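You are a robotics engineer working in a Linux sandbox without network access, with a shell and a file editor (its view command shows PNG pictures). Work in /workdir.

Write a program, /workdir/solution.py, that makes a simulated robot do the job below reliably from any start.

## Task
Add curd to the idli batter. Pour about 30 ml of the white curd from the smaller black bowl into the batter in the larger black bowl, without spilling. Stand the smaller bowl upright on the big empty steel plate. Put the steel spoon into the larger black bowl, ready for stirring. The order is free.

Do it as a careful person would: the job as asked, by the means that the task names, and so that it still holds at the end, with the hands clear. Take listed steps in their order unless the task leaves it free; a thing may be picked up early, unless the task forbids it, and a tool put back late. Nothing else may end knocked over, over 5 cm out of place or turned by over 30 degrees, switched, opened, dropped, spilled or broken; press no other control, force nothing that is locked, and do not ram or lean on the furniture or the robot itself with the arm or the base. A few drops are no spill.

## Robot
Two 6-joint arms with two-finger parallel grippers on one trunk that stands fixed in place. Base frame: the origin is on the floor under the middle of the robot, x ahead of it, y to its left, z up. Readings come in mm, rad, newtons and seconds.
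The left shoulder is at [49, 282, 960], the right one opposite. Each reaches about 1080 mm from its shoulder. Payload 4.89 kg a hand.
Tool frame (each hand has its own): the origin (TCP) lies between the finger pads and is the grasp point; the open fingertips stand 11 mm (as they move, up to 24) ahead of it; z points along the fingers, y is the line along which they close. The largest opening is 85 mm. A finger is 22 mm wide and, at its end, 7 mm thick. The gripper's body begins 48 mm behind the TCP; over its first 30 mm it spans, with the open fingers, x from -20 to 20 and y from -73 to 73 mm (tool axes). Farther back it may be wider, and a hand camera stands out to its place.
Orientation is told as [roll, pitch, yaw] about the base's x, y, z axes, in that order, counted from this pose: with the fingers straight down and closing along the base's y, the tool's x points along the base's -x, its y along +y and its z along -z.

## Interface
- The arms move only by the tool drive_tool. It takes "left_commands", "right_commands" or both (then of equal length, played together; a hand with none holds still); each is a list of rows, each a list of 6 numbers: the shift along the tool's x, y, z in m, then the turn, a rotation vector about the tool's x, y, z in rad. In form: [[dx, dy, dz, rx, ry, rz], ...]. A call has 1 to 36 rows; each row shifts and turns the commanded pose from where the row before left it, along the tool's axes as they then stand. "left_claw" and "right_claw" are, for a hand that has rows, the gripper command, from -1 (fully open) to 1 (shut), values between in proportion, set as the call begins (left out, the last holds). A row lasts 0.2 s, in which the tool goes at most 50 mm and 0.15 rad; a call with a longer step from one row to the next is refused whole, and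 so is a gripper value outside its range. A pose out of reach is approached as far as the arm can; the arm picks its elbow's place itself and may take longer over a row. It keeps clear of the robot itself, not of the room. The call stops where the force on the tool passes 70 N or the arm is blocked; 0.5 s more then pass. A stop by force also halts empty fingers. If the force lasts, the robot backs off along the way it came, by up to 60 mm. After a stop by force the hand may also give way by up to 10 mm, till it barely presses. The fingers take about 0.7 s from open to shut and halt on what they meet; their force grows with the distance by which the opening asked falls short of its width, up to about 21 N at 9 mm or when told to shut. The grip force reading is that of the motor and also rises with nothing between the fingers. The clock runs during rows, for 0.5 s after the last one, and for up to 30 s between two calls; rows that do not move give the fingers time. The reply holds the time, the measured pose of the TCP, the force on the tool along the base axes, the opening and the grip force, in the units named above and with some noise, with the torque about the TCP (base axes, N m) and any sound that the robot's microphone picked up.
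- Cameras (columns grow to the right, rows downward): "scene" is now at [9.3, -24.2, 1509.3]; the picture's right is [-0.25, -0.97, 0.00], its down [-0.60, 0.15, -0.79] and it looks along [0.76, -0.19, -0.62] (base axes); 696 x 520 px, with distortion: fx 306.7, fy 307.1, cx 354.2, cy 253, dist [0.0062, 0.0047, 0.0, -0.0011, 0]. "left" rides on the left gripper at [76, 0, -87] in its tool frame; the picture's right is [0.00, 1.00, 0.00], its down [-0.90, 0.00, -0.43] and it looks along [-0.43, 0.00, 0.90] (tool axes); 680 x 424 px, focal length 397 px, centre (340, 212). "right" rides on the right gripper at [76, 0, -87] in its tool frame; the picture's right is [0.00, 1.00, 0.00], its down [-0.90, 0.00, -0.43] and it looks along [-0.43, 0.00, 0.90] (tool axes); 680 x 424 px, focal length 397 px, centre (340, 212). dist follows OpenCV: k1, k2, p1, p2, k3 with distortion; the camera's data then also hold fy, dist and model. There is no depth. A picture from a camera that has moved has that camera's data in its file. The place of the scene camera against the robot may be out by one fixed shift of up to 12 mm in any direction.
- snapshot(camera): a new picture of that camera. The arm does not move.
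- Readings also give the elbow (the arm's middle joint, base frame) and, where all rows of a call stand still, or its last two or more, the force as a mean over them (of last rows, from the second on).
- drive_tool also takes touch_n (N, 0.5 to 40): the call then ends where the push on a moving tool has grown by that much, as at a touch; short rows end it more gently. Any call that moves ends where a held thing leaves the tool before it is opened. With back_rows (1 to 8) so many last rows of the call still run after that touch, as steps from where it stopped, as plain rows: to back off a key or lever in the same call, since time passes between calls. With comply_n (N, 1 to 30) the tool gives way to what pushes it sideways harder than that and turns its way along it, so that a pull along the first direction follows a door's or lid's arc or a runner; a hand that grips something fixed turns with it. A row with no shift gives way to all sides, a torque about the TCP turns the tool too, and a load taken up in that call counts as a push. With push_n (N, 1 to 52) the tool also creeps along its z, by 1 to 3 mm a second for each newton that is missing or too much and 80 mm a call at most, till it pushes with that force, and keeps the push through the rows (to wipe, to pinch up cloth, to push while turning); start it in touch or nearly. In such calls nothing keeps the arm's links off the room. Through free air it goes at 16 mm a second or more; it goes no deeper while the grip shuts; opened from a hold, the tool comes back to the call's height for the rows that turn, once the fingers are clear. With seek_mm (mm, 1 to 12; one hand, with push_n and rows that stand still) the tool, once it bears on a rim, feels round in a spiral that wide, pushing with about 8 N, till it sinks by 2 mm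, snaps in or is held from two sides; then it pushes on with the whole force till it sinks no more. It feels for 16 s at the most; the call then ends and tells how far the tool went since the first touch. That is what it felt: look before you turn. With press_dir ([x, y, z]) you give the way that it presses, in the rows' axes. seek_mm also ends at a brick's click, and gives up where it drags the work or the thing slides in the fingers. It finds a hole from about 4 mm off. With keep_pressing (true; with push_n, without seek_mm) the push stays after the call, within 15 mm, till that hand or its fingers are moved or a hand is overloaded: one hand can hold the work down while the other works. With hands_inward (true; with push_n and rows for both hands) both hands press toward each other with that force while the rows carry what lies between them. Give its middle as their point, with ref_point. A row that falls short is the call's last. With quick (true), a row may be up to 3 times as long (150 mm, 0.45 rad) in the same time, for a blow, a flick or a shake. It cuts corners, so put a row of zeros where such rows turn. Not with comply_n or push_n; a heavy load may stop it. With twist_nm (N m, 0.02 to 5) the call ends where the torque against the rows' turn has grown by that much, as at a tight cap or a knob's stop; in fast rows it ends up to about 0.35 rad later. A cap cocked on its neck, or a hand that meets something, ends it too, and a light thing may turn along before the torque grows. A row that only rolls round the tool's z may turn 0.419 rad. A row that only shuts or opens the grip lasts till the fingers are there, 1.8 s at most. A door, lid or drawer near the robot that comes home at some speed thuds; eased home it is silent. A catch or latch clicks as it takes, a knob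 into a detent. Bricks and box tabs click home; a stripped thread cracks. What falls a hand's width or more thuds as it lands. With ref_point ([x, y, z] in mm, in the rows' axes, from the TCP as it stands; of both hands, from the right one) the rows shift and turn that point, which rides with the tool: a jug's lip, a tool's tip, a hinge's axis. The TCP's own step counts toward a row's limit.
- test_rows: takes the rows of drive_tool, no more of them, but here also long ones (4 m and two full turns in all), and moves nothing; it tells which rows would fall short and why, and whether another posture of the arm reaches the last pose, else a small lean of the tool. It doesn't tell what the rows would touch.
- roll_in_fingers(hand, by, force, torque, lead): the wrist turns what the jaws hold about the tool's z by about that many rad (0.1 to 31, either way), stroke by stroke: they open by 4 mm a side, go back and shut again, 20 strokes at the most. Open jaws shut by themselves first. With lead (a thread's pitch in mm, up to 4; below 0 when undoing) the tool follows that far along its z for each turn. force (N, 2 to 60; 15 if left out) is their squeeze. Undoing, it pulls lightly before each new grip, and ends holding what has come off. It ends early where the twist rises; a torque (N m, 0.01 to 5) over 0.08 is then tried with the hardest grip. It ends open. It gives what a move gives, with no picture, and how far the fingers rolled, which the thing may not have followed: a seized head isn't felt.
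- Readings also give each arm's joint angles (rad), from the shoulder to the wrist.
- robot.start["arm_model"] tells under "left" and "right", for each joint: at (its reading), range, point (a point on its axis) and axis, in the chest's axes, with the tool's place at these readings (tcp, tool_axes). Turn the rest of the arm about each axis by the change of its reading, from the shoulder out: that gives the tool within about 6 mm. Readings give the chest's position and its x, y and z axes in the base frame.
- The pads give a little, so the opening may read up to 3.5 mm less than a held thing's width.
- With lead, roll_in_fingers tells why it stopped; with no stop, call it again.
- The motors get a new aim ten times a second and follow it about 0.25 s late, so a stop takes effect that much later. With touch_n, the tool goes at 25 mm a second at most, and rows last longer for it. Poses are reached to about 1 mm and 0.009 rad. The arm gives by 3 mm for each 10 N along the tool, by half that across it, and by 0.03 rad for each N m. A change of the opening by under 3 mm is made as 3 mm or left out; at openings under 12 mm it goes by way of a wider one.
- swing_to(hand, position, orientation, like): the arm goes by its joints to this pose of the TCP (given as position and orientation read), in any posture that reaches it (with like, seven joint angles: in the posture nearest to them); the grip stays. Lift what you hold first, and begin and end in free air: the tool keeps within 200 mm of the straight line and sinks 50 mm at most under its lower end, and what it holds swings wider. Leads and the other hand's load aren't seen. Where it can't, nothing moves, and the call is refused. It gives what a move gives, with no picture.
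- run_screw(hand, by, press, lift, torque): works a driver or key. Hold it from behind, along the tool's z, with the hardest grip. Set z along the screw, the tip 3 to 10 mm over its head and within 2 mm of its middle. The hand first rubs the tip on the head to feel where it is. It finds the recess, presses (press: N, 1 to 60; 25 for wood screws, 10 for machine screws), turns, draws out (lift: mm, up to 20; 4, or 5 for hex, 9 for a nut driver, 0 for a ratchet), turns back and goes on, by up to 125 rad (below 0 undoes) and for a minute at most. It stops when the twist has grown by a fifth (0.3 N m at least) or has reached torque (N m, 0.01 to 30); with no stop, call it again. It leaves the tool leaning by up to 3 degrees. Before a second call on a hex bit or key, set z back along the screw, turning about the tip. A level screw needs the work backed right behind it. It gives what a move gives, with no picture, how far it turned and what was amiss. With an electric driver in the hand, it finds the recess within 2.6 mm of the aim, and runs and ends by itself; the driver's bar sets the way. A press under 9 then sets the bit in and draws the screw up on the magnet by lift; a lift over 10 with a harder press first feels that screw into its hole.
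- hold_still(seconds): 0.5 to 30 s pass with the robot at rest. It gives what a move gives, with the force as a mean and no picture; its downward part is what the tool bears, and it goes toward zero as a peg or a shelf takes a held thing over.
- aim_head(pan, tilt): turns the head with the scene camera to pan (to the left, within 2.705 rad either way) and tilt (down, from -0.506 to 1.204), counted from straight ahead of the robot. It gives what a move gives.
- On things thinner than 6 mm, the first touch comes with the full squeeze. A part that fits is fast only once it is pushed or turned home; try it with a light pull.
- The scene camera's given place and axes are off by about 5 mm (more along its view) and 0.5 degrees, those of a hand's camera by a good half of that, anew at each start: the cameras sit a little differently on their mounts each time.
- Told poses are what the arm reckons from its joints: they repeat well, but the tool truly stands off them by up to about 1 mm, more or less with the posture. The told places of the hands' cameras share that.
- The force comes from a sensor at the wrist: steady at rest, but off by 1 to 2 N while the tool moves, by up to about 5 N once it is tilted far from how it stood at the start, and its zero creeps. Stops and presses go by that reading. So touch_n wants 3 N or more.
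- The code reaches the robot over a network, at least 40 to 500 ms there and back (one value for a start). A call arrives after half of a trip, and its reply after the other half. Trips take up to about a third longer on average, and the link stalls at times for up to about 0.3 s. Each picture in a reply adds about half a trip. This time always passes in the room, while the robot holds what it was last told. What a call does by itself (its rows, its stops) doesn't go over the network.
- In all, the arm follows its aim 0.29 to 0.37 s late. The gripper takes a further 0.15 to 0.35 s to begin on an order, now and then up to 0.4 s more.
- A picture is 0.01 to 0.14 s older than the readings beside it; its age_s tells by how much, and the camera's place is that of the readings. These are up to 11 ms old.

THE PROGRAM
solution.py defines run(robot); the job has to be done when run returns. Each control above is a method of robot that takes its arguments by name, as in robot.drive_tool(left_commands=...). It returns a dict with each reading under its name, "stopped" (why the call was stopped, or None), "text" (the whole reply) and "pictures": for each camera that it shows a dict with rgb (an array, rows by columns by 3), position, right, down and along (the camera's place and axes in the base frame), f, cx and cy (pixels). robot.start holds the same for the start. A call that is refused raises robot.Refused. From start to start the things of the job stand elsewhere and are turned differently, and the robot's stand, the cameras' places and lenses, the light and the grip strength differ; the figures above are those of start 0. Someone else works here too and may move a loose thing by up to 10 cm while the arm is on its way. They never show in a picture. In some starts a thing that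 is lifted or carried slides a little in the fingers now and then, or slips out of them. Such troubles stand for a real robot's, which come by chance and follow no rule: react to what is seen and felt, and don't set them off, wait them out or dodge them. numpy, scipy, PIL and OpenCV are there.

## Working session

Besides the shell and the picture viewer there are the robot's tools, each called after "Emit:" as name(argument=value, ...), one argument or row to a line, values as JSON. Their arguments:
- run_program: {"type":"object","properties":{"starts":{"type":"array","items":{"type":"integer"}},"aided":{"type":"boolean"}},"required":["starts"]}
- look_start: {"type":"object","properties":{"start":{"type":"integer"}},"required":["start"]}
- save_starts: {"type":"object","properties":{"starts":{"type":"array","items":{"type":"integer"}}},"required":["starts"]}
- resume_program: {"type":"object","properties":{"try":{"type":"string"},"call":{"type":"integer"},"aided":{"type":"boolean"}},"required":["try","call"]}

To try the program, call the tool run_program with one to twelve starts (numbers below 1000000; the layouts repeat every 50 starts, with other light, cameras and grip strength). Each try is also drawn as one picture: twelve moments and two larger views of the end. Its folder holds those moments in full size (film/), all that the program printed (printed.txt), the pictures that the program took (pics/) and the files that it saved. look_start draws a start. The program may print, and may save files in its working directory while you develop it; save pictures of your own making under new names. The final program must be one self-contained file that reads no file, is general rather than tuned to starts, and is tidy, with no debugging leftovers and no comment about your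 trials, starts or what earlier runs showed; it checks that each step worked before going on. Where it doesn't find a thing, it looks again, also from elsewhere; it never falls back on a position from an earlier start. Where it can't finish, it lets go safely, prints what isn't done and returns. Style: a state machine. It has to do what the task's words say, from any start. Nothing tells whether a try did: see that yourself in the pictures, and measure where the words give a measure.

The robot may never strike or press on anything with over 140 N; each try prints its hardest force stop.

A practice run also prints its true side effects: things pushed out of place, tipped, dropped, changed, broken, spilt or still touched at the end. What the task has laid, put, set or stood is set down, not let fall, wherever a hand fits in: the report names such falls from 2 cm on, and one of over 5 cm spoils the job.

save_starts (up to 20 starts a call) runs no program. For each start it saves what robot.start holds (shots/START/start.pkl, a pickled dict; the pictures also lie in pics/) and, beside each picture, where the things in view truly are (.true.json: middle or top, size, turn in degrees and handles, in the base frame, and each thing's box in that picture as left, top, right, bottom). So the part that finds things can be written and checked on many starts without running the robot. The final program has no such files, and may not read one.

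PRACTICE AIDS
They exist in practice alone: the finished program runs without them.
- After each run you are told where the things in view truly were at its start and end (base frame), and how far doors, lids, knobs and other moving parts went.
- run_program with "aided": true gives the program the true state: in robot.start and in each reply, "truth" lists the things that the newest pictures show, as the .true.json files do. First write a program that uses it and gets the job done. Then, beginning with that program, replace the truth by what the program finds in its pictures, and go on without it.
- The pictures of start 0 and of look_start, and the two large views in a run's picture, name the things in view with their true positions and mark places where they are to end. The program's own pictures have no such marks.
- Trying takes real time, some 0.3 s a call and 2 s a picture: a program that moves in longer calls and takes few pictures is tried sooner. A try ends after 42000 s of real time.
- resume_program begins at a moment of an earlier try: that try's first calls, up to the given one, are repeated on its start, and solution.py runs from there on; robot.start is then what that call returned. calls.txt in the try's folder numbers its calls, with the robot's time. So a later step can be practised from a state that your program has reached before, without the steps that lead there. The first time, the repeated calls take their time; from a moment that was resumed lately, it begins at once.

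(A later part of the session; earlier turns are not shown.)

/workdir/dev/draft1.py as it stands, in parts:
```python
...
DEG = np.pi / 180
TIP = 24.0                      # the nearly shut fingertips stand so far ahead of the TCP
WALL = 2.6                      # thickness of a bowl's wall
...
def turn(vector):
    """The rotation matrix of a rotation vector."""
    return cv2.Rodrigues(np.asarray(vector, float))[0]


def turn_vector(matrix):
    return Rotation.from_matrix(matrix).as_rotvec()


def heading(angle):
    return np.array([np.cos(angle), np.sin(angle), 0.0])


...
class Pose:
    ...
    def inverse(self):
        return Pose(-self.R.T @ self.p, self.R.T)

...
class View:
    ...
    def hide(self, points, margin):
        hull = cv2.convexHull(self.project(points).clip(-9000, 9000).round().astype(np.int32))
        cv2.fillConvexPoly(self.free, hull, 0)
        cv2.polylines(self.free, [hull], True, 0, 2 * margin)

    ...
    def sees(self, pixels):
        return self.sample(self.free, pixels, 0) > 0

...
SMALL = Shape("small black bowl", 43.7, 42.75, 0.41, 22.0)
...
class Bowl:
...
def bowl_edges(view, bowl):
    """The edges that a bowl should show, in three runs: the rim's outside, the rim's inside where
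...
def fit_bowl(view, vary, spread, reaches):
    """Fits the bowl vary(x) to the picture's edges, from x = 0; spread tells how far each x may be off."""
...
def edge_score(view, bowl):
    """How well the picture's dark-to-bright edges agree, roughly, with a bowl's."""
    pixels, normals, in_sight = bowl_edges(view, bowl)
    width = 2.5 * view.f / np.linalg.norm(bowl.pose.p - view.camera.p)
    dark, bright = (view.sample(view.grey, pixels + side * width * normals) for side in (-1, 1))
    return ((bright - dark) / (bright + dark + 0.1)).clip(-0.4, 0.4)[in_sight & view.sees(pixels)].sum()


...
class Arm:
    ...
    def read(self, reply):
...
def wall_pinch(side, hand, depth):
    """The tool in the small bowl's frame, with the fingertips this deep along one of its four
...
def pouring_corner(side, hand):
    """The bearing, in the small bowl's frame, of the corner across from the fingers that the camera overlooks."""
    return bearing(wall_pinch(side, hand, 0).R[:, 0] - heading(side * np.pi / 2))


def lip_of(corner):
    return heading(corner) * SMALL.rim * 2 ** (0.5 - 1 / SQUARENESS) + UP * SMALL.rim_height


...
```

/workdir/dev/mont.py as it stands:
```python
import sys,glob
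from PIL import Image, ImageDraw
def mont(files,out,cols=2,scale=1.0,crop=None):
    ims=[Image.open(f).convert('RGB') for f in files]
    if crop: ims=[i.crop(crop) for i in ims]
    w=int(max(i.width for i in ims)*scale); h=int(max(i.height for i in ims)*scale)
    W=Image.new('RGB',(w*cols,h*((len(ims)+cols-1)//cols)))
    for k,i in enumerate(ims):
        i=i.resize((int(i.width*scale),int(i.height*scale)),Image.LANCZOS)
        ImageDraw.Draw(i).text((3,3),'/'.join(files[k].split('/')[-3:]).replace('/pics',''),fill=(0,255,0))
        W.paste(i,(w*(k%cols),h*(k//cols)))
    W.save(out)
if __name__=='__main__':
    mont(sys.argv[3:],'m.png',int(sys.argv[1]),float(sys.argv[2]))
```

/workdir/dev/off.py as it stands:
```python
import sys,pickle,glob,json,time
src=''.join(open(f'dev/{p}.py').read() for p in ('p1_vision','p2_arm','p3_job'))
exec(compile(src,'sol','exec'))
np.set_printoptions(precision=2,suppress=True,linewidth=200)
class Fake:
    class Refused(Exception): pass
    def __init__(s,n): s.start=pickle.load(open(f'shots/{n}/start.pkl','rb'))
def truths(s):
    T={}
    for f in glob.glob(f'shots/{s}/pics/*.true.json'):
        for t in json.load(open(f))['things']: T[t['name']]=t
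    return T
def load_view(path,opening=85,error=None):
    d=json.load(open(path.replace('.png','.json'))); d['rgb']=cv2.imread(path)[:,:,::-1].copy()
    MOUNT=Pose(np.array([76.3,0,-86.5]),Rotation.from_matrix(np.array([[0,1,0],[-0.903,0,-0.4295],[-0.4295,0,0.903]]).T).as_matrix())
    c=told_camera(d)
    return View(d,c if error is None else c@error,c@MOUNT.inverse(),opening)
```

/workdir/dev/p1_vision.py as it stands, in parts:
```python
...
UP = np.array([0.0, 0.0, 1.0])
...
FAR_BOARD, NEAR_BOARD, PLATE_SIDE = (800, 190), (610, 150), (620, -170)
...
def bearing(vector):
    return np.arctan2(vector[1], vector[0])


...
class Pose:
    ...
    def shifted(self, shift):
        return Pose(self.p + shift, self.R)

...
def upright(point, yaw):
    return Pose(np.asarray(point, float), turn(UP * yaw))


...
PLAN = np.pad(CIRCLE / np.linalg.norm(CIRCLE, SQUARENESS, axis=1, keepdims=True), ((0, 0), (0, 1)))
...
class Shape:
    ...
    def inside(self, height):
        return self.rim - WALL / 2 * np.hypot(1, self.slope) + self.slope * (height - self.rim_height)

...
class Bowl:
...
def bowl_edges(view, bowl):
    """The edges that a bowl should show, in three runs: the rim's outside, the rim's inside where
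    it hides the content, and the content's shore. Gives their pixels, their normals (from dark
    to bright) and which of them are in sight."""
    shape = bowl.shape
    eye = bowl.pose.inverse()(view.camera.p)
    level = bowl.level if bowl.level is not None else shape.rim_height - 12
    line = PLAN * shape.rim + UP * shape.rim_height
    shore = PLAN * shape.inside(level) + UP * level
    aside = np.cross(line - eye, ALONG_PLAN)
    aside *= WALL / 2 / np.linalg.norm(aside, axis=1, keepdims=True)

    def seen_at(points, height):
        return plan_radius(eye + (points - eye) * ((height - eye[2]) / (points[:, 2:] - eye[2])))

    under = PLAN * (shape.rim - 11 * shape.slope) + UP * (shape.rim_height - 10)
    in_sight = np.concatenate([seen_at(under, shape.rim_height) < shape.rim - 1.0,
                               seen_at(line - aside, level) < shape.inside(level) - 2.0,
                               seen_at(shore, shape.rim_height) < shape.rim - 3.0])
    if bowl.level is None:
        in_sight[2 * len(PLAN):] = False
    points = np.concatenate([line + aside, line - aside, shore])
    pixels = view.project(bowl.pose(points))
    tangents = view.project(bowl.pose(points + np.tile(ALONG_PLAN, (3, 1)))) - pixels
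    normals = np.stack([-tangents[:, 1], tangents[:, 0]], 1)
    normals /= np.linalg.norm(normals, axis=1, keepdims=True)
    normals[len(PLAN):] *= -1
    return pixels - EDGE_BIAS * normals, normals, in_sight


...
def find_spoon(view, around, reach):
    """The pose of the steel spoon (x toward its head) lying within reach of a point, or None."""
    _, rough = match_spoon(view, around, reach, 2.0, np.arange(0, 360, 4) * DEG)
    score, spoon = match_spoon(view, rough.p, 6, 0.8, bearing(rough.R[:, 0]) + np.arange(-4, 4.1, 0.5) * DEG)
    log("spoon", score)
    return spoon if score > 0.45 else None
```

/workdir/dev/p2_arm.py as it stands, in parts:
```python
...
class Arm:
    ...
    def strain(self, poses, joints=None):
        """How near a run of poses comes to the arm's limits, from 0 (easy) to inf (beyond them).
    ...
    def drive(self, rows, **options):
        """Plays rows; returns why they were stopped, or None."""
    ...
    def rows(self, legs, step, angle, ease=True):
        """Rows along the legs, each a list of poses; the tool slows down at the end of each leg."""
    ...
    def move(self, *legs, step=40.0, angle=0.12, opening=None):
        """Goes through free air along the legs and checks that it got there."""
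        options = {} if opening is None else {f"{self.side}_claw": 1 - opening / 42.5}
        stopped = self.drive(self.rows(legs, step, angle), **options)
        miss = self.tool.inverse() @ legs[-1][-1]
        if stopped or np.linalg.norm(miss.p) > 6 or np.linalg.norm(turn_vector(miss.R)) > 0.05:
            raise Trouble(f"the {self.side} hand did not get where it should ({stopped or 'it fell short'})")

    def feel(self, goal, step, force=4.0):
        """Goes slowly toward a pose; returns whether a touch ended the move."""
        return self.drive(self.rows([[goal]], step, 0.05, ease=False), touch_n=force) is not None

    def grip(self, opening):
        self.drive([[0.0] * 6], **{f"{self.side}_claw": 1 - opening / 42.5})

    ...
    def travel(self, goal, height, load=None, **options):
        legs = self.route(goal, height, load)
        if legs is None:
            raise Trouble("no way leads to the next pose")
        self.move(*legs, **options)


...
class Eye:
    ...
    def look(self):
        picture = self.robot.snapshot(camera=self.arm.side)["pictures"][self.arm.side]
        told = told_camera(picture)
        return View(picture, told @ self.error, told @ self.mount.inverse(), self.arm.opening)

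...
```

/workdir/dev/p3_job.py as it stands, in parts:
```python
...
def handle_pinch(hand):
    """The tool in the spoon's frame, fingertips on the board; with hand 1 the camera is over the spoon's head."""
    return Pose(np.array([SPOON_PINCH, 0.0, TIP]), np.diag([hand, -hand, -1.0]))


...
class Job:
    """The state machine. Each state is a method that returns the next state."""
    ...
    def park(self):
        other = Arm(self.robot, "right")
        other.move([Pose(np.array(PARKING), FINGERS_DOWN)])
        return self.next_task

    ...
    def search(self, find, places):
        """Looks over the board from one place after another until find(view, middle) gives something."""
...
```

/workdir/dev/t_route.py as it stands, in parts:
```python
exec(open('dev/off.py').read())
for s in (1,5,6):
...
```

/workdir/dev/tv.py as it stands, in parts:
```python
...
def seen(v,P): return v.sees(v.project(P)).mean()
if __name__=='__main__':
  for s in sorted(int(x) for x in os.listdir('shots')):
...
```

View /workdir/m.png

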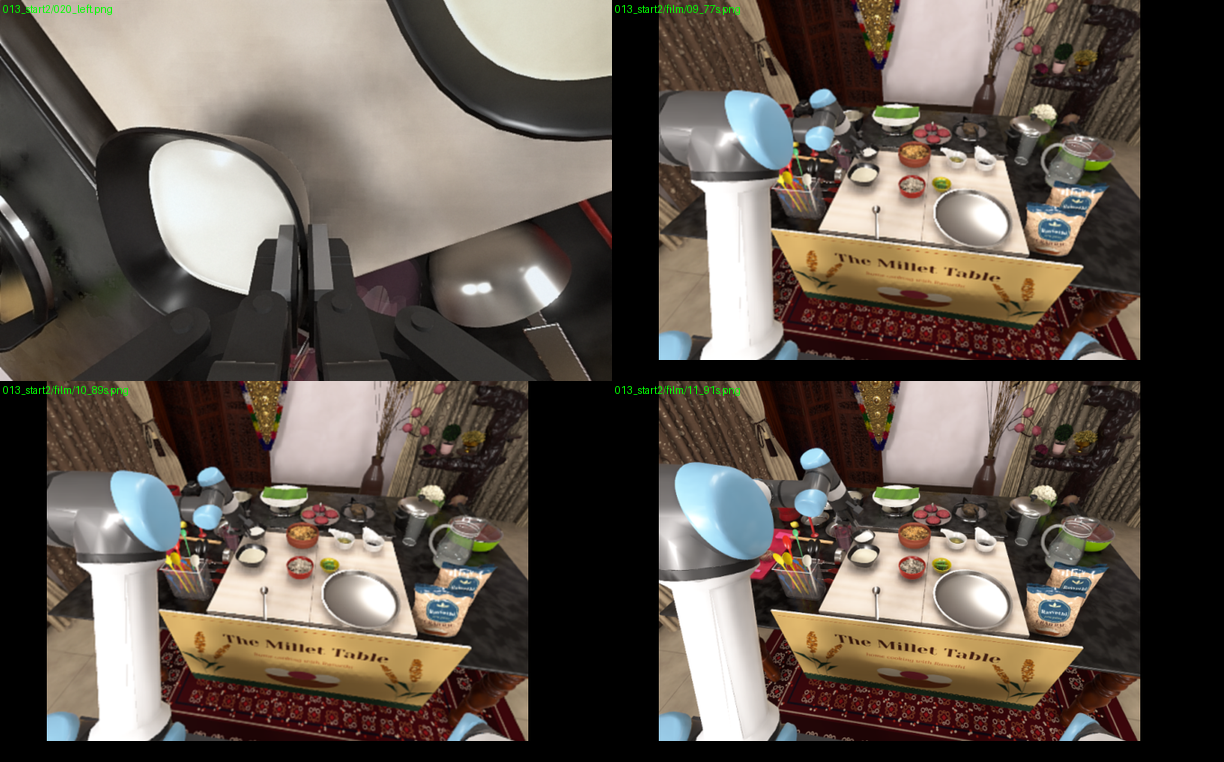

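```bash
cd /workdir && cat > dev/x_spoon.py <<'E'


def run(robot):
    J=Job(robot); A=J.arm; E=J.eye; E.board=868.0
    global log, SPOON_PINCH
    log=lambda *a: None
    def truth(name='steel spoon'):
        r=robot.snapshot(camera='left')
        t=next((t for t in r['truth'] if t['name']==name),None)
        return t and (t['centre'],t['yaw'],t['tilt'])
    J.park()
    sp=J.search(lambda view, around: find_spoon(view, around, 260), [NEAR_BOARD, FAR_BOARD])
    for x,ask,press in ((-41,0,0),(-41,6,0),(-41,6,8),(-25,0,0),(-25,6,0),(-10,0,0),(-10,5,0),(5,0,0)):
        SPOON_PINCH=x
        hand=min((1,-1),key=lambda h:A.strain([(sp@handle_pinch(h)).shifted(UP*110),sp@handle_pinch(h)])+0.3*(h<0))
        tool=sp@handle_pinch(hand)
        A.travel(Pose(sp.p+UP*110,tool.R),E.board+120,opening=85)
        v=E.look(); sp=find_spoon(v,sp.p,110)
        t=truth(); sp=upright([*t[0][:2],868],bearing(sp.R[:,0]))
        tool=sp@handle_pinch(hand)
        A.move([tool.shifted(UP*8)],opening=20)
        A.feel(tool.shifted(-UP*6),1.0); z0=A.tool.p[2]-tool.p[2]
        if press: A.drive([[0.]*6]*6,push_n=press,left_claw=1-ask/42.5)
        else: A.grip(ask)
        print('x',x,'ask',ask,'press',press,'hand',hand,'touch %.1f'%z0,'shut %.1f'%(A.tool.p[2]-tool.p[2]),A.force,A.opening,t,end=' ')
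        A.drive(A.rows([[tool.shifted(UP*15)]],6,0.1)); print('lifted',A.opening,truth())
        A.drive(A.rows([[tool.shifted(UP*3)]],6,0.1)); A.grip(20); A.move([tool.shifted(UP*40)])
E
cat dev/p1_vision.py dev/p2_arm.py dev/p3_job.py dev/x_spoon.py > solution.py
```

```text
(no output)
```

Emit:
run_program(
  starts=[3,1],
  aided=true,
)

```text
start 3: the program crashed; ended at 28 s after 14 calls; force stops 0; side effects: none; picture: runs/014_start3/film.png
truly, at the start (base frame, mm): small black bowl middle [835.0, 233.0, 890.0], turned -86.0 degrees; large black bowl middle [688.0, 183.0, 894.0], turned -119.0 degrees; large steel plate middle [575.0, -190.0, 880.0], turned -90.0 degrees; steel spoon middle [559.0, 23.0, 872.0], turned -88.0 degrees; long spoon middle [593.0, 364.0, 880.0], turned -142.0 degrees; drink stirrer middle [598.0, 369.0, 884.0], turned 179.0 degrees; green chilli middle [705.0, -86.0, 891.0], turned 83.0 degrees; long spoon middle [598.0, 394.0, 870.0], turned -163.0 degrees; long spoon middle [593.0, 418.0, 880.0], turned 152.0 degrees; green chilli middle [712.0, -98.0, 884.0], turned 176.0 degrees; green chilli middle [702.0, -88.0, 876.0], turned 93.0 degrees; long spoon middle [641.0, 369.0, 875.0], turned -21.0 degrees; green chilli middle [713.0, -76.0, 882.0], turned -5.0 degrees; green chilli middle [726.0, -85.0, 890.0], turned -85.0 degrees; yellow dish middle [712.0, -89.0, 881.0], turned -90.0 degrees; green chilli middle [711.0, -88.0, 876.0], turned 90.0 degrees
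truly, at the end (base frame, mm): large black bowl middle [688.0, 183.0, 894.0], turned -119.0 degrees; large steel plate middle [575.0, -190.0, 880.0], turned -90.0 degrees; steel spoon middle [537.0, 120.0, 872.0], turned -77.0 degrees; red bowl middle [675.0, 17.0, 888.0], turned -90.0 degrees; green chilli middle [713.0, -76.0, 882.0], turned -5.0 degrees; green chilli middle [705.0, -86.0, 891.0], turned 83.0 degrees; green chilli middle [702.0, -88.0, 876.0], turned 93.0 degrees; yellow dish middle [712.0, -89.0, 881.0], turned -90.0 degrees; green chilli middle [711.0, -88.0, 876.0], turned 90.0 degrees; green chilli middle [726.0, -85.0, 890.0], turned -85.0 degrees; green chilli middle [712.0, -98.0, 884.0], turned 176.0 degrees; long spoon middle [593.0, 364.0, 880.0], turned -142.0 degrees; drink stirrer middle [598.0, 369.0, 884.0], turned 179.0 degrees; clay bowl middle [862.0, 29.0, 897.0], turned -90.0 degrees; long spoon middle [641.0, 369.0, 875.0], turned -21.0 degrees; long spoon middle [598.0, 394.0, 870.0], turned -163.0 degrees
x -41 ask 0 press 0 hand 1 touch 3.2 shut 6.9 [-0.8  0.1  9.3] 5.2 ([559.0, 23.0, 872.0], -88.0, 0) lifted 3.6 ([537.0, 120.0, 877.0], -75.0, 40)
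Traceback (most recent call last):
  File "solution.py", line 1195, in run
    A.drive(A.rows([[tool.shifted(UP*3)]],6,0.1)); A.grip(20); A.move([tool.shifted(UP*40)])
                                                               ~~~~~~^^^^^^^^^^^^^^^^^^^^^^^
  File "solution.py", line 545, in move
    raise Trouble(f"the {self.side} hand did not get where it should ({stopped or 'it fell short'})")
<run_path>.Trouble: the left hand did not get where it should (it fell short)

start 1: the program ran to its end; ended at 134 s after 91 calls; force stops 0; side effects: none; picture: runs/014_start1/film.png
truly, at the start (base frame, mm): small black bowl middle [885.0, 233.0, 890.0], turned -86.0 degrees; large black bowl middle [768.0, 157.0, 894.0], turned 1.0 degrees; large steel plate middle [625.0, -190.0, 880.0], turned -90.0 degrees; steel spoon middle [609.0, 135.0, 872.0], turned 79.0 degrees; green chilli middle [755.0, -86.0, 891.0], turned 83.0 degrees; green chilli middle [762.0, -98.0, 884.0], turned 176.0 degrees; green chilli middle [752.0, -88.0, 876.0], turned 93.0 degrees; green chilli middle [763.0, -76.0, 882.0], turned -5.0 degrees; yellow dish middle [762.0, -89.0, 881.0], turned -90.0 degrees; green chilli middle [761.0, -88.0, 876.0], turned 90.0 degrees; green chilli middle [776.0, -85.0, 890.0], turned -85.0 degrees; green chilli middle [772.0, -89.0, 876.0], turned 90.0 degrees; red bowl middle [725.0, 17.0, 888.0], turned -90.0 degrees; dal pouch middle [626.0, -435.0, 860.0], turned -94.0 degrees; long spoon middle [643.0, 364.0, 880.0], turned -142.0 degrees; drink stirrer middle [648.0, 369.0, 884.0], turned 179.0 degrees
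truly, at the end (base frame, mm): small black bowl middle [885.0, 233.0, 890.0], turned -86.0 degrees; large black bowl middle [768.0, 157.0, 894.0], turned 1.0 degrees; large steel plate middle [625.0, -190.0, 880.0], turned -90.0 degrees; steel spoon middle [658.0, 119.0, 872.0], turned 57.0 degrees; red bowl middle [725.0, 17.0, 888.0], turned -90.0 degrees; green chilli middle [763.0, -76.0, 882.0], turned -5.0 degrees; green chilli middle [755.0, -86.0, 891.0], turned 83.0 degrees; long spoon middle [643.0, 364.0, 880.0], turned -142.0 degrees; green chilli middle [752.0, -88.0, 876.0], turned 93.0 degrees; green chilli middle [776.0, -85.0, 890.0], turned -85.0 degrees; yellow dish middle [762.0, -89.0, 881.0], turned -90.0 degrees; long spoon middle [691.0, 369.0, 875.0], turned -21.0 degrees; drink stirrer middle [648.0, 369.0, 884.0], turned 179.0 degrees; long spoon middle [648.0, 394.0, 870.0], turned -163.0 degrees; clay bowl middle [912.0, 29.0, 897.0], turned -90.0 degrees; long spoon middle [692.0, 398.0, 874.0], turned -29.0 degrees
x -41 ask 0 press 0 hand 1 touch 0.2 shut 5.6 [-2.6  0.1 12. ] 3.3 ([609.0, 135.0, 872.0], 79.0, 0) lifted 1.5 ([610.0, 136.0, 880.0], 78.0, 90)
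x -41 ask 6 press 0 hand 1 touch 0.1 shut 4.2 [-1.7  0.4  8.4] 4.8 ([631.0, 131.0, 872.0], 74.0, 0) lifted 1.5 ([631.0, 132.0, 882.0], 72.0, 88)
x -41 ask 6 press 8 hand 1 touch 0.2 shut 4.1 [-1.6  0.9  9.1] 5.3 ([645.0, 126.0, 872.0], 66.0, 4) lifted 1.5 ([646.0, 126.0, 881.0], 63.0, 88)
x -25 ask 0 press 0 hand 1 touch 0.2 shut 0.3 [0.7 0.6 1.2] 9.7 ([659.0, 119.0, 872.0], 55.0, 4) lifted 9.7 ([659.0, 119.0, 886.0], 56.0, 5)
x -25 ask 6 press 0 hand 1 touch 0.3 shut 0.4 [-0.1  0.1  1.1] 9.7 ([659.0, 118.0, 872.0], 56.0, 4) lifted 9.7 ([659.0, 118.0, 886.0], 55.0, 4)
x -10 ask 0 press 0 hand 1 touch 0.1 shut 0.3 [ 0.2 -0.3  1.2] 8.8 ([659.0, 118.0, 872.0], 55.0, 0) lifted 8.8 ([659.0, 118.0, 886.0], 57.0, 0)
x -10 ask 5 press 0 hand 1 touch 0.0 shut 0.1 [0.  0.  0.5] 9.2 ([658.0, 118.0, 872.0], 56.0, 0) lifted 9.2 ([658.0, 120.0, 886.0], 57.0, 0)
x 5 ask 0 press 0 hand 1 touch 0.4 shut 0.5 [0.  0.4 0.8] 9.9 ([658.0, 118.0, 872.0], 57.0, 0) lifted 9.9 ([658.0, 119.0, 886.0], 57.0, 2)
```

```bash
cd /workdir; ls runs/014_start3/pics/*left.png runs/014_start1/pics/*left.png | xargs -n1 basename | cut -c1-3 | tr '\n' ' '; python - <<'E'
import sys,glob; sys.path.insert(0,'dev')
from mont import mont
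a=sorted(glob.glob('runs/014_start3/pics/*left.png'))[2:]; b=sorted(glob.glob('runs/014_start1/pics/*left.png'))
mont([a[0],a[-1],b[4],b[19]],'m.png',2,0.9)
E
```

```text
000 004 006 008 014 020 021 028 034 035 041 048 049 055 062 063 069 075 076 082 088 089 096 102 103 109 000 004 007 008 014 
```

View /workdir/m.png

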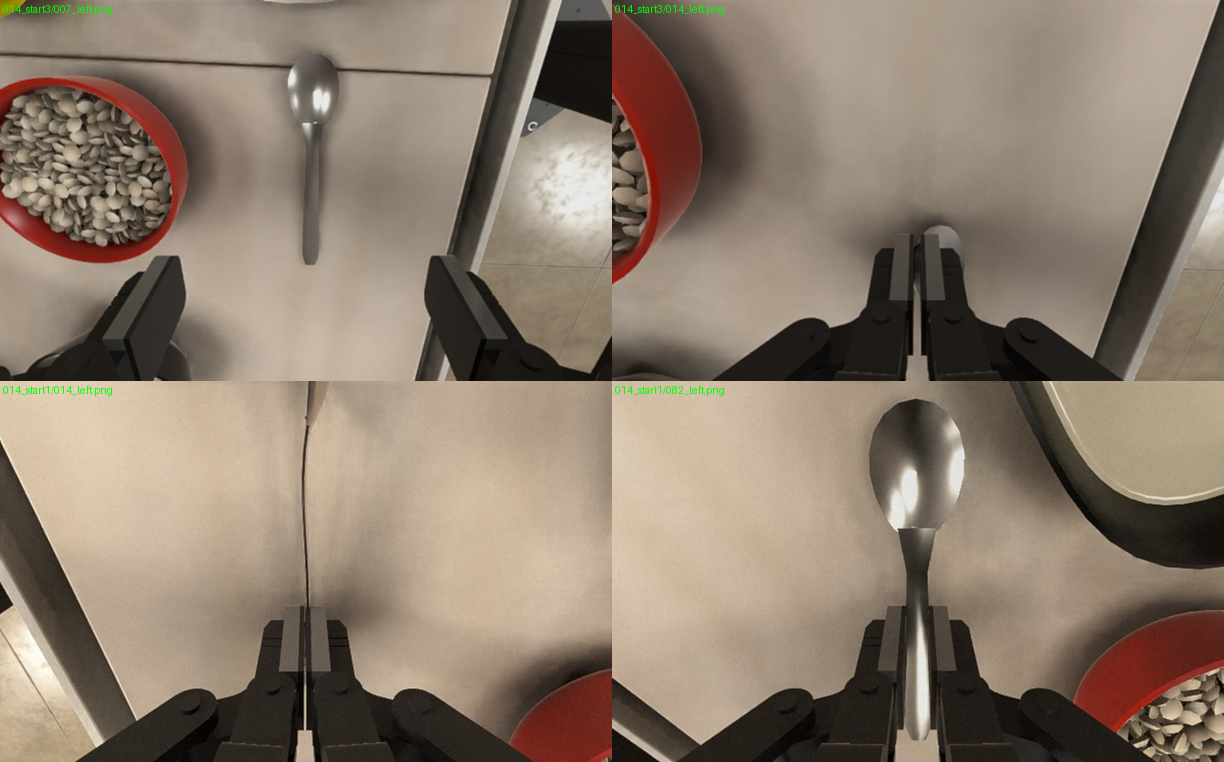

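```bash
cd /workdir && cat > dev/t_held.py <<'E'
exec(open('dev/off.py').read())
def track(view,held,pinch,level,wet):
    tips=UP*(TIP-6)
    if wet:
        lip=(view.tool@held)(lip_of(pouring_corner(*pinch)))
        view.hide(lip+16*np.array(list(itertools.product((-1,1),repeat=3)))*0.6,3)
    def slid(h,x):
        spin=turn(x[3:]); return Bowl(SMALL,view.tool@Pose(tips-spin@tips+x[:3],spin)@h,level)
    out=[]
    t0=time.time()
    guess=max((slid(held,np.array([dx,0,dz,0,ry,0])) for dx,dz,ry in itertools.product((0,-3,3,-6,6),(0,3,6,9),(0,-0.08,0.08))),key=lambda b:edge_score(view,b))
    for start,reaches in ((held,(3,2,2)),(view.tool.inverse()@guess.pose,(6,3,2,2))):
        out.append(fit_bowl(view,lambda x:slid(start,x),(2,0.4,2,0.01,0.04,0.005),reaches))
    return out
def show(run,pinch,nums,level,wetfrom,depth0,err,draw=()):
    held=wall_pinch(*pinch,depth0).inverse(); ims=[]
    for n in nums:
        view=load_view(f'runs/{run}/pics/{n:03d}_left.png',3.6,err)
        tilt=np.degrees(np.arccos((view.tool@held).R[2,2]))
        res=track(view,held,pinch,level if n<wetfrom and tilt<10 else None,n>=wetfrom)
        s=f'{n} tilt {tilt:.0f} '
        for b in res:
            h=view.tool.inverse()@b.pose; out=heading(pinch[0]*np.pi/2); q=h(out*SMALL.rim+UP*SMALL.rim_height)
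            s+=f'| d {TIP-q[2]+WALL/2:.1f} x {q[0]:.1f} y {q[1]:.1f} r {turn_vector(h.R@wall_pinch(*pinch,0).R)/DEG} n {b.rim_found}+{b.level_found} '
        a,b=res; best=b if b.rim_found+b.level_found>1.2*(a.rim_found+a.level_found)+5 else a
        held=view.tool.inverse()@best.pose; print(s,'B' if best is b else '')
        if n in draw:
            im=cv2.resize((view.rgb*255).astype(np.uint8),None,fx=2,fy=2,interpolation=cv2.INTER_CUBIC)
            px,nr,ok=bowl_edges(view,best)
            for p,o,f in zip(px,ok,view.sees(px)):
                if o and f: cv2.circle(im,tuple(np.round(p*2+0.5).astype(int)),1,(255,0,0),-1)
            ims.append(im[200:800,160:800])
    return ims
if __name__=='__main__':
    e=Pose(np.array([-2.94,-2.42,0.94]),turn(np.array([1.48,-3.17,0.67])/1000))
    ims=show('010_start10',(2,1),(20,23,27,30,34,38,41,45,49,52,57,61,65,76,94,108,195,202),29.0,41,14,e,(23,38,57,202))
    cv2.imwrite('m.png',np.vstack([np.hstack(ims[:2]),np.hstack(ims[2:])])[:,:,::-1])
E
python dev/t_held.py
```

```text
20 tilt 0 | d 14.7 x 0.3 y 0.0 r [ 0.54  0.61 -0.07] n 35+27 | d 14.6 x 0.3 y 0.0 r [ 0.57  0.64 -0.08] n 34+27  
23 tilt 0 | d 13.5 x 1.1 y 0.1 r [ 0.38 -1.75 -0.01] n 28+6 | d 9.5 x -0.1 y -0.1 r [ 0.8   0.19 -0.13] n 50+38  B
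27 tilt 28 | d 9.5 x -0.2 y -0.1 r [ 0.73  0.39 -0.12] n 37+0 | d 8.5 x -0.4 y -0.2 r [ 1.04  0.48 -0.11] n 38+0  
30 tilt 32 | d 9.5 x -0.2 y -0.1 r [ 0.75  0.5  -0.12] n 36+0 | d 8.4 x -0.4 y -0.2 r [ 1.08  0.64 -0.11] n 37+0  
34 tilt 36 | d 9.5 x -0.1 y -0.1 r [ 0.71  0.5  -0.14] n 37+0 | d 8.4 x -0.5 y -0.2 r [ 1.12  0.89 -0.09] n 37+0  
38 tilt 41 | d 9.3 x -0.2 y -0.1 r [ 0.7   0.66 -0.17] n 37+0 | d 8.1 x -0.6 y -0.1 r [ 1.14  1.36 -0.13] n 35+0  
41 tilt 44 | d 9.3 x -0.0 y -0.1 r [ 0.69  1.16 -0.18] n 20+0 | d 9.5 x 0.6 y -0.0 r [ 0.81  3.32 -0.15] n 20+0  
45 tilt 49 | d 9.5 x -0.3 y -0.1 r [ 0.43 -0.68 -0.15] n 20+0 | d 9.4 x 0.9 y -0.1 r [ 0.79  4.63 -0.17] n 16+0  
49 tilt 54 | d 9.2 x -0.9 y -0.1 r [ 0.35 -1.7  -0.15] n 15+0 | d 7.7 x -1.6 y -0.2 r [ 0.82 -1.89 -0.11] n 13+0  
52 tilt 59 | d 9.2 x -1.1 y -0.0 r [ 0.34 -2.11 -0.14] n 10+0 | d 10.6 x 0.3 y -0.0 r [ 0.76  0.36 -0.1 ] n 14+0  
57 tilt 3 | d 10.3 x -0.3 y -0.1 r [ 0.53 -2.46 -0.14] n 13+0 | d 10.5 x 0.1 y 0.0 r [ 0.77  0.37 -0.1 ] n 16+0  
61 tilt 55 | d 10.6 x -0.4 y -0.2 r [ 0.57 -2.78 -0.13] n 1+0 | d 0.6 x -0.3 y -0.2 r [ 0.35  3.39 -0.18] n 13+0  B
65 tilt 54 | d 0.4 x -0.4 y -0.2 r [ 0.29  3.6  -0.2 ] n 12+0 | d 1.3 x 0.6 y -0.2 r [ 0.62  6.21 -0.15] n 14+0  
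76 tilt 62 | d 0.3 x -0.6 y -0.3 r [ 0.22  3.69 -0.21] n 12+0 | d 1.0 x 0.5 y -0.3 r [ 0.47  6.75 -0.18] n 15+0  
94 tilt 75 | d 0.7 x -0.8 y -0.4 r [ 0.28  3.18 -0.21] n 15+0 | d -5.9 x -2.6 y -0.4 r [ 0.23  7.88 -0.22] n 13+0  
108 tilt 85 | d 0.8 x -1.0 y -0.4 r [ 0.29  3.22 -0.21] n 7+0 | d 2.4 x -0.7 y -0.6 r [ 0.55 -1.16 -0.19] n 14+0  B
195 tilt 87 | d 2.6 x -1.3 y -0.6 r [ 0.57 -1.3  -0.2 ] n 4+0 | d 3.8 x -0.6 y -0.7 r [ 0.8  -5.75 -0.13] n 12+0  B
202 tilt 6 | d 3.8 x -0.6 y -0.7 r [ 0.8  -5.75 -0.13] n 0+0 | d -7.4 x 4.0 y -0.3 r [ 0.11 -2.9  -0.18] n 17+0  B
```

View /workdir/m.png

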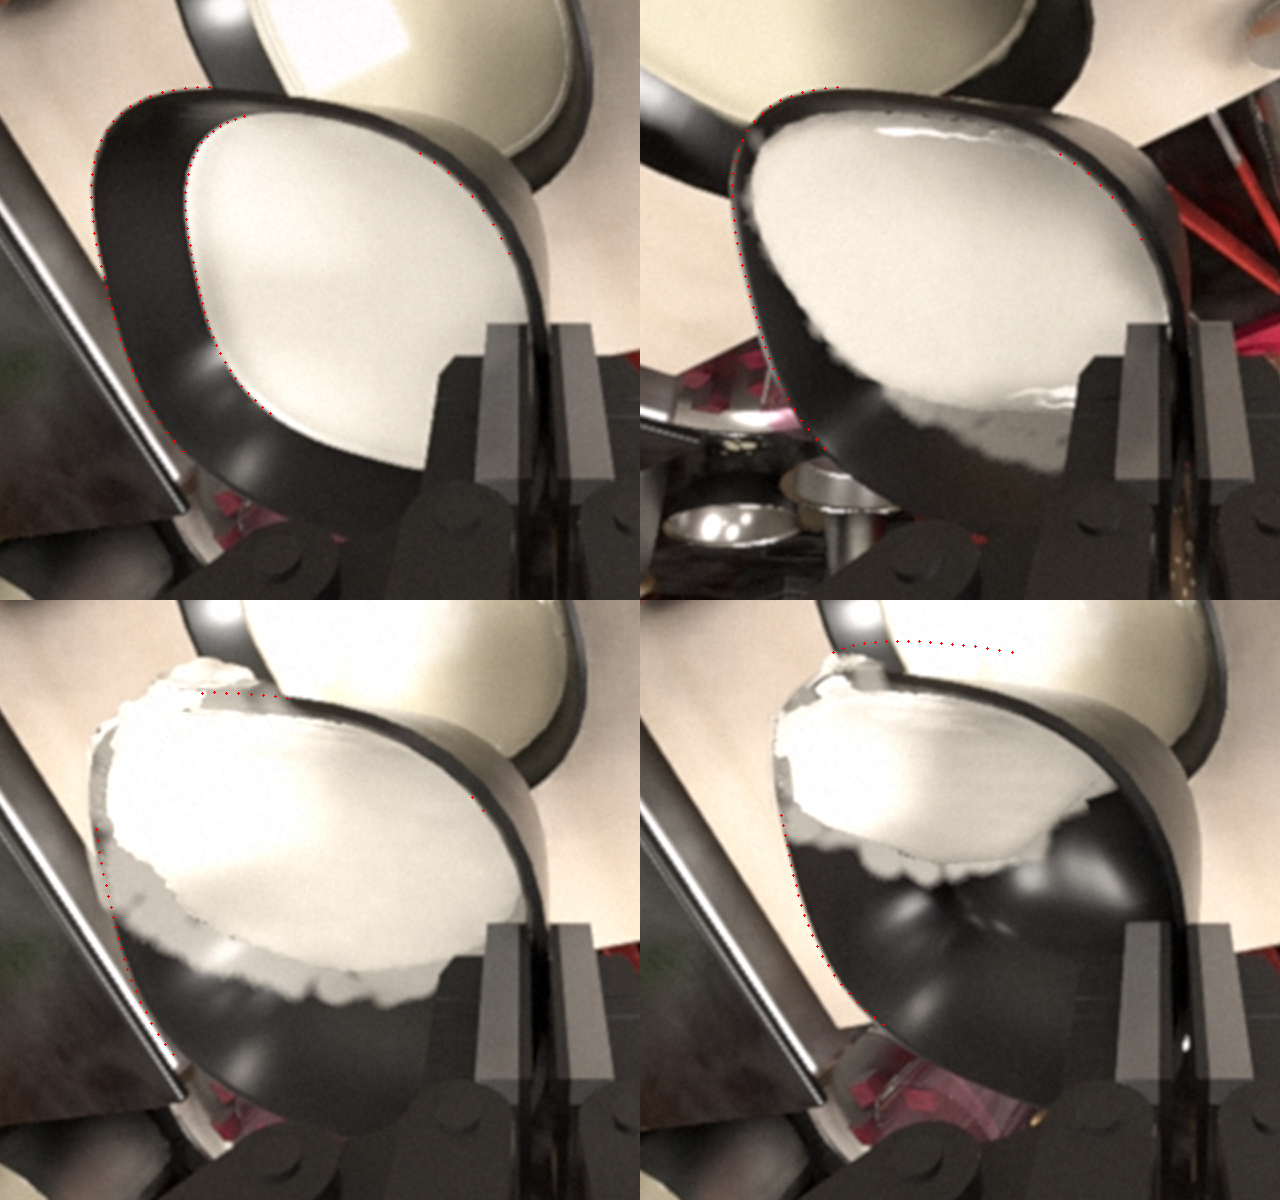

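```bash
cd /workdir && python - <<'E'
import re
s=open('dev/p1_vision.py').read()
old=s[s.index("    under = PLAN * (shape.rim - 11"):s.index("    points = np.concatenate([line + aside")]
new='''    under = PLAN * (shape.rim - 11 * shape.slope) + UP * (shape.rim_height - 10)
    even = bowl.level is not None
    in_sight = np.concatenate([seen_at(under, shape.rim_height) < shape.rim - 1.0,
                               seen_at(line - aside, level) < shape.inside(level) + (-2.0 if even else 1.0),
                               (seen_at(shore, shape.rim_height) < shape.rim - 3.0) & even])
'''
s=s.replace(old,new).replace("else shape.rim_height - 12\n","else shape.rim_height - 6\n")
open('dev/p1_vision.py','w').write(s)
s=open('dev/t_held.py').read()
s=s.replace("view.hide(lip+16*np.array(list(itertools.product((-1,1),repeat=3)))*0.6,3)","rim=PLAN*SMALL.rim+UP*SMALL.rim_height; near=np.linalg.norm(rim-lip_of(pouring_corner(*pinch)),axis=1)<24; view.hide((view.tool@held)(rim[near]),18)")
s=s.replace("(0,3,6,9),(0,-0.08,0.08)","(0,2,4,6,8),(0,-0.05,0.05)").replace("(0,-3,3,-6,6)","(0,-2,2,-4,4)")
s=s.replace("    cv2.imwrite","""    print(); show('013_start3',(2,1),(21,68,75,134,141,196,203),27.8,75,15.5,None)
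    print(); show('013_start4',(2,1),(22,68,75,135,142,198,205),29.9,75,13.3,None)
    cv2.imwrite""")
open('dev/t_held.py','w').write(s)
E
python dev/t_held.py
```

```text
20 tilt 0 | d 14.7 x 0.3 y 0.0 r [ 0.54  0.61 -0.07] n 35+27 | d 14.6 x 0.3 y 0.0 r [ 0.57  0.64 -0.08] n 34+27  
23 tilt 0 | d 13.5 x 1.1 y 0.1 r [ 0.38 -1.75 -0.01] n 28+6 | d 9.5 x -0.1 y -0.1 r [ 0.81  0.23 -0.12] n 50+38  B
27 tilt 28 | d 9.5 x -0.2 y -0.1 r [ 0.74  0.4  -0.11] n 49+0 | d 8.1 x -0.6 y -0.2 r [ 1.21  0.65 -0.04] n 51+0  
30 tilt 32 | d 9.5 x -0.2 y -0.0 r [ 0.76  0.53 -0.12] n 49+0 | d 8.1 x -0.6 y -0.2 r [ 1.25  0.79 -0.06] n 51+0  
34 tilt 36 | d 9.5 x -0.1 y -0.1 r [ 0.72  0.37 -0.16] n 46+0 | d 9.6 x -0.0 y -0.1 r [ 0.67  0.16 -0.17] n 46+0  
38 tilt 41 | d 9.3 x -0.1 y -0.1 r [ 0.68  0.47 -0.2 ] n 46+0 | d 9.3 x -0.1 y -0.1 r [ 0.68  0.47 -0.2 ] n 46+0  
41 tilt 44 | d 8.9 x -1.0 y 0.1 r [ 0.83 -0.53 -0.21] n 30+0 | d 8.9 x -1.0 y 0.0 r [ 0.54 -1.86 -0.2 ] n 28+0  
45 tilt 50 | d 8.5 x -1.1 y 0.1 r [ 0.73 -1.17 -0.23] n 31+0 | d 7.9 x -1.3 y -0.0 r [ 0.93 -1.29 -0.22] n 31+0  
49 tilt 54 | d 8.5 x -1.3 y 0.1 r [ 0.75 -1.6  -0.23] n 24+0 | d 7.8 x -1.5 y 0.0 r [ 0.95 -1.74 -0.23] n 23+0  
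52 tilt 58 | d 8.2 x -1.5 y 0.1 r [ 0.72 -2.32 -0.24] n 23+0 | d 7.5 x -1.8 y 0.0 r [ 0.91 -2.45 -0.24] n 24+0  
57 tilt 3 | d 9.6 x -0.6 y -0.1 r [ 0.88 -2.52 -0.23] n 32+0 | d 8.7 x -0.9 y -0.2 r [ 1.02 -3.14 -0.25] n 34+0  
61 tilt 55 | d 7.9 x 1.5 y 0.0 r [ 0.77 -3.11 -0.2 ] n 21+0 | d 1.9 x -0.3 y -0.2 r [ 0.96  0.25 -0.27] n 22+0  
65 tilt 58 | d 8.0 x 1.5 y -0.0 r [ 0.78 -3.85 -0.21] n 22+0 | d 7.5 x 1.6 y 0.0 r [ 0.74 -1.41 -0.22] n 20+0  
76 tilt 66 | d 8.6 x 1.6 y -0.1 r [ 0.85 -4.38 -0.21] n 22+0 | d -1.0 x -1.7 y -0.2 r [ 0.49  1.05 -0.32] n 25+0  
94 tilt 80 | d 8.1 x 1.1 y -0.1 r [ 0.7  -4.11 -0.24] n 23+0 | d -0.2 x -2.0 y -0.2 r [ 0.6  -0.55 -0.28] n 35+0  B
108 tilt 87 | d -0.1 x -2.2 y -0.3 r [ 0.62 -0.75 -0.3 ] n 17+0 | d 0.9 x -1.8 y -0.4 r [ 0.84 -2.04 -0.27] n 24+0  
195 tilt 87 | d -0.1 x -3.0 y -0.2 r [ 0.64 -2.07 -0.32] n 14+0 | d 0.4 x -2.8 y -0.3 r [ 0.64 -3.27 -0.3 ] n 13+0  
202 tilt 3 | d -0.3 x -2.0 y -0.3 r [ 0.63 -1.84 -0.31] n 7+0 | d -8.4 x -3.4 y -0.2 r [ 0.54  1.55 -0.32] n 27+0  B

21 tilt 0 | d 15.6 x -0.5 y -0.1 r [ 0.29 -2.45  0.01] n 17+24 | d 14.2 x -4.0 y -0.0 r [ 1.04 -0.26  0.  ] n 28+30  B
68 tilt 1 | d 12.6 x -4.4 y 0.0 r [ 1.59 -0.35  0.03] n 42+34 | d 12.2 x -4.5 y -0.1 r [ 1.66 -0.45  0.01] n 42+35  
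75 tilt 49 | d 12.0 x -4.6 y -0.0 r [ 1.37 -0.04  0.03] n 26+0 | d 10.3 x -6.3 y -0.0 r [ 1.85 -3.03  0.07] n 23+0  
134 tilt 1 | d 12.8 x -5.0 y 0.1 r [ 1.7  -0.75 -0.  ] n 32+0 | d 12.4 x -5.3 y -0.1 r [ 1.72 -2.39  0.07] n 34+0  
141 tilt 55 | d 11.9 x -5.8 y 0.2 r [ 1.49 -1.88 -0.02] n 24+0 | d 10.4 x -6.3 y -0.0 r [ 1.93 -1.78  0.02] n 26+0  
196 tilt 2 | d 12.4 x -4.9 y 0.1 r [ 1.73 -1.96 -0.04] n 33+0 | d 11.9 x -5.2 y -0.0 r [ 1.8  -2.79 -0.02] n 33+0  
203 tilt 62 | d 12.0 x -5.2 y 0.1 r [ 1.68 -2.12 -0.07] n 24+0 | d 9.9 x -6.2 y -0.1 r [ 1.79 -2.89 -0.01] n 28+0  

22 tilt 0 | d 13.1 x 0.7 y -0.0 r [0.   1.4  0.01] n 4+2 | d 16.5 x 2.0 y -0.2 r [ 0.59 -0.07 -0.02] n 27+10  B
68 tilt 0 | d 15.5 x 1.6 y -0.4 r [ 0.85  1.23 -0.02] n 9+38 | d 16.1 x 1.5 y -0.4 r [0.66 1.52 0.02] n 10+38  
75 tilt 49 | d 15.5 x 1.1 y -0.5 r [ 0.76  2.13 -0.04] n 16+0 | d 15.5 x 1.1 y -0.5 r [ 0.67  1.95 -0.05] n 16+0  
135 tilt 2 | d 15.6 x 0.8 y -0.5 r [ 0.75  0.32 -0.05] n 26+0 | d 14.9 x 0.6 y -0.5 r [ 1.    0.24 -0.02] n 26+0  
142 tilt 55 | d 16.0 x 1.2 y -0.6 r [ 0.71  1.06 -0.06] n 17+0 | d 15.5 x 0.8 y -0.6 r [ 0.58  0.06 -0.06] n 14+0  
198 tilt 1 | d 15.6 x 0.8 y -0.5 r [ 0.66 -0.23 -0.06] n 25+0 | d 15.5 x 1.1 y -0.6 r [ 0.63 -0.93 -0.09] n 25+0  
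205 tilt 62 | d 15.5 x 1.4 y -0.6 r [ 0.7   0.03 -0.07] n 18+0 | d 15.0 x 0.9 y -0.6 r [ 0.54 -1.25 -0.07] n 19+0  
```

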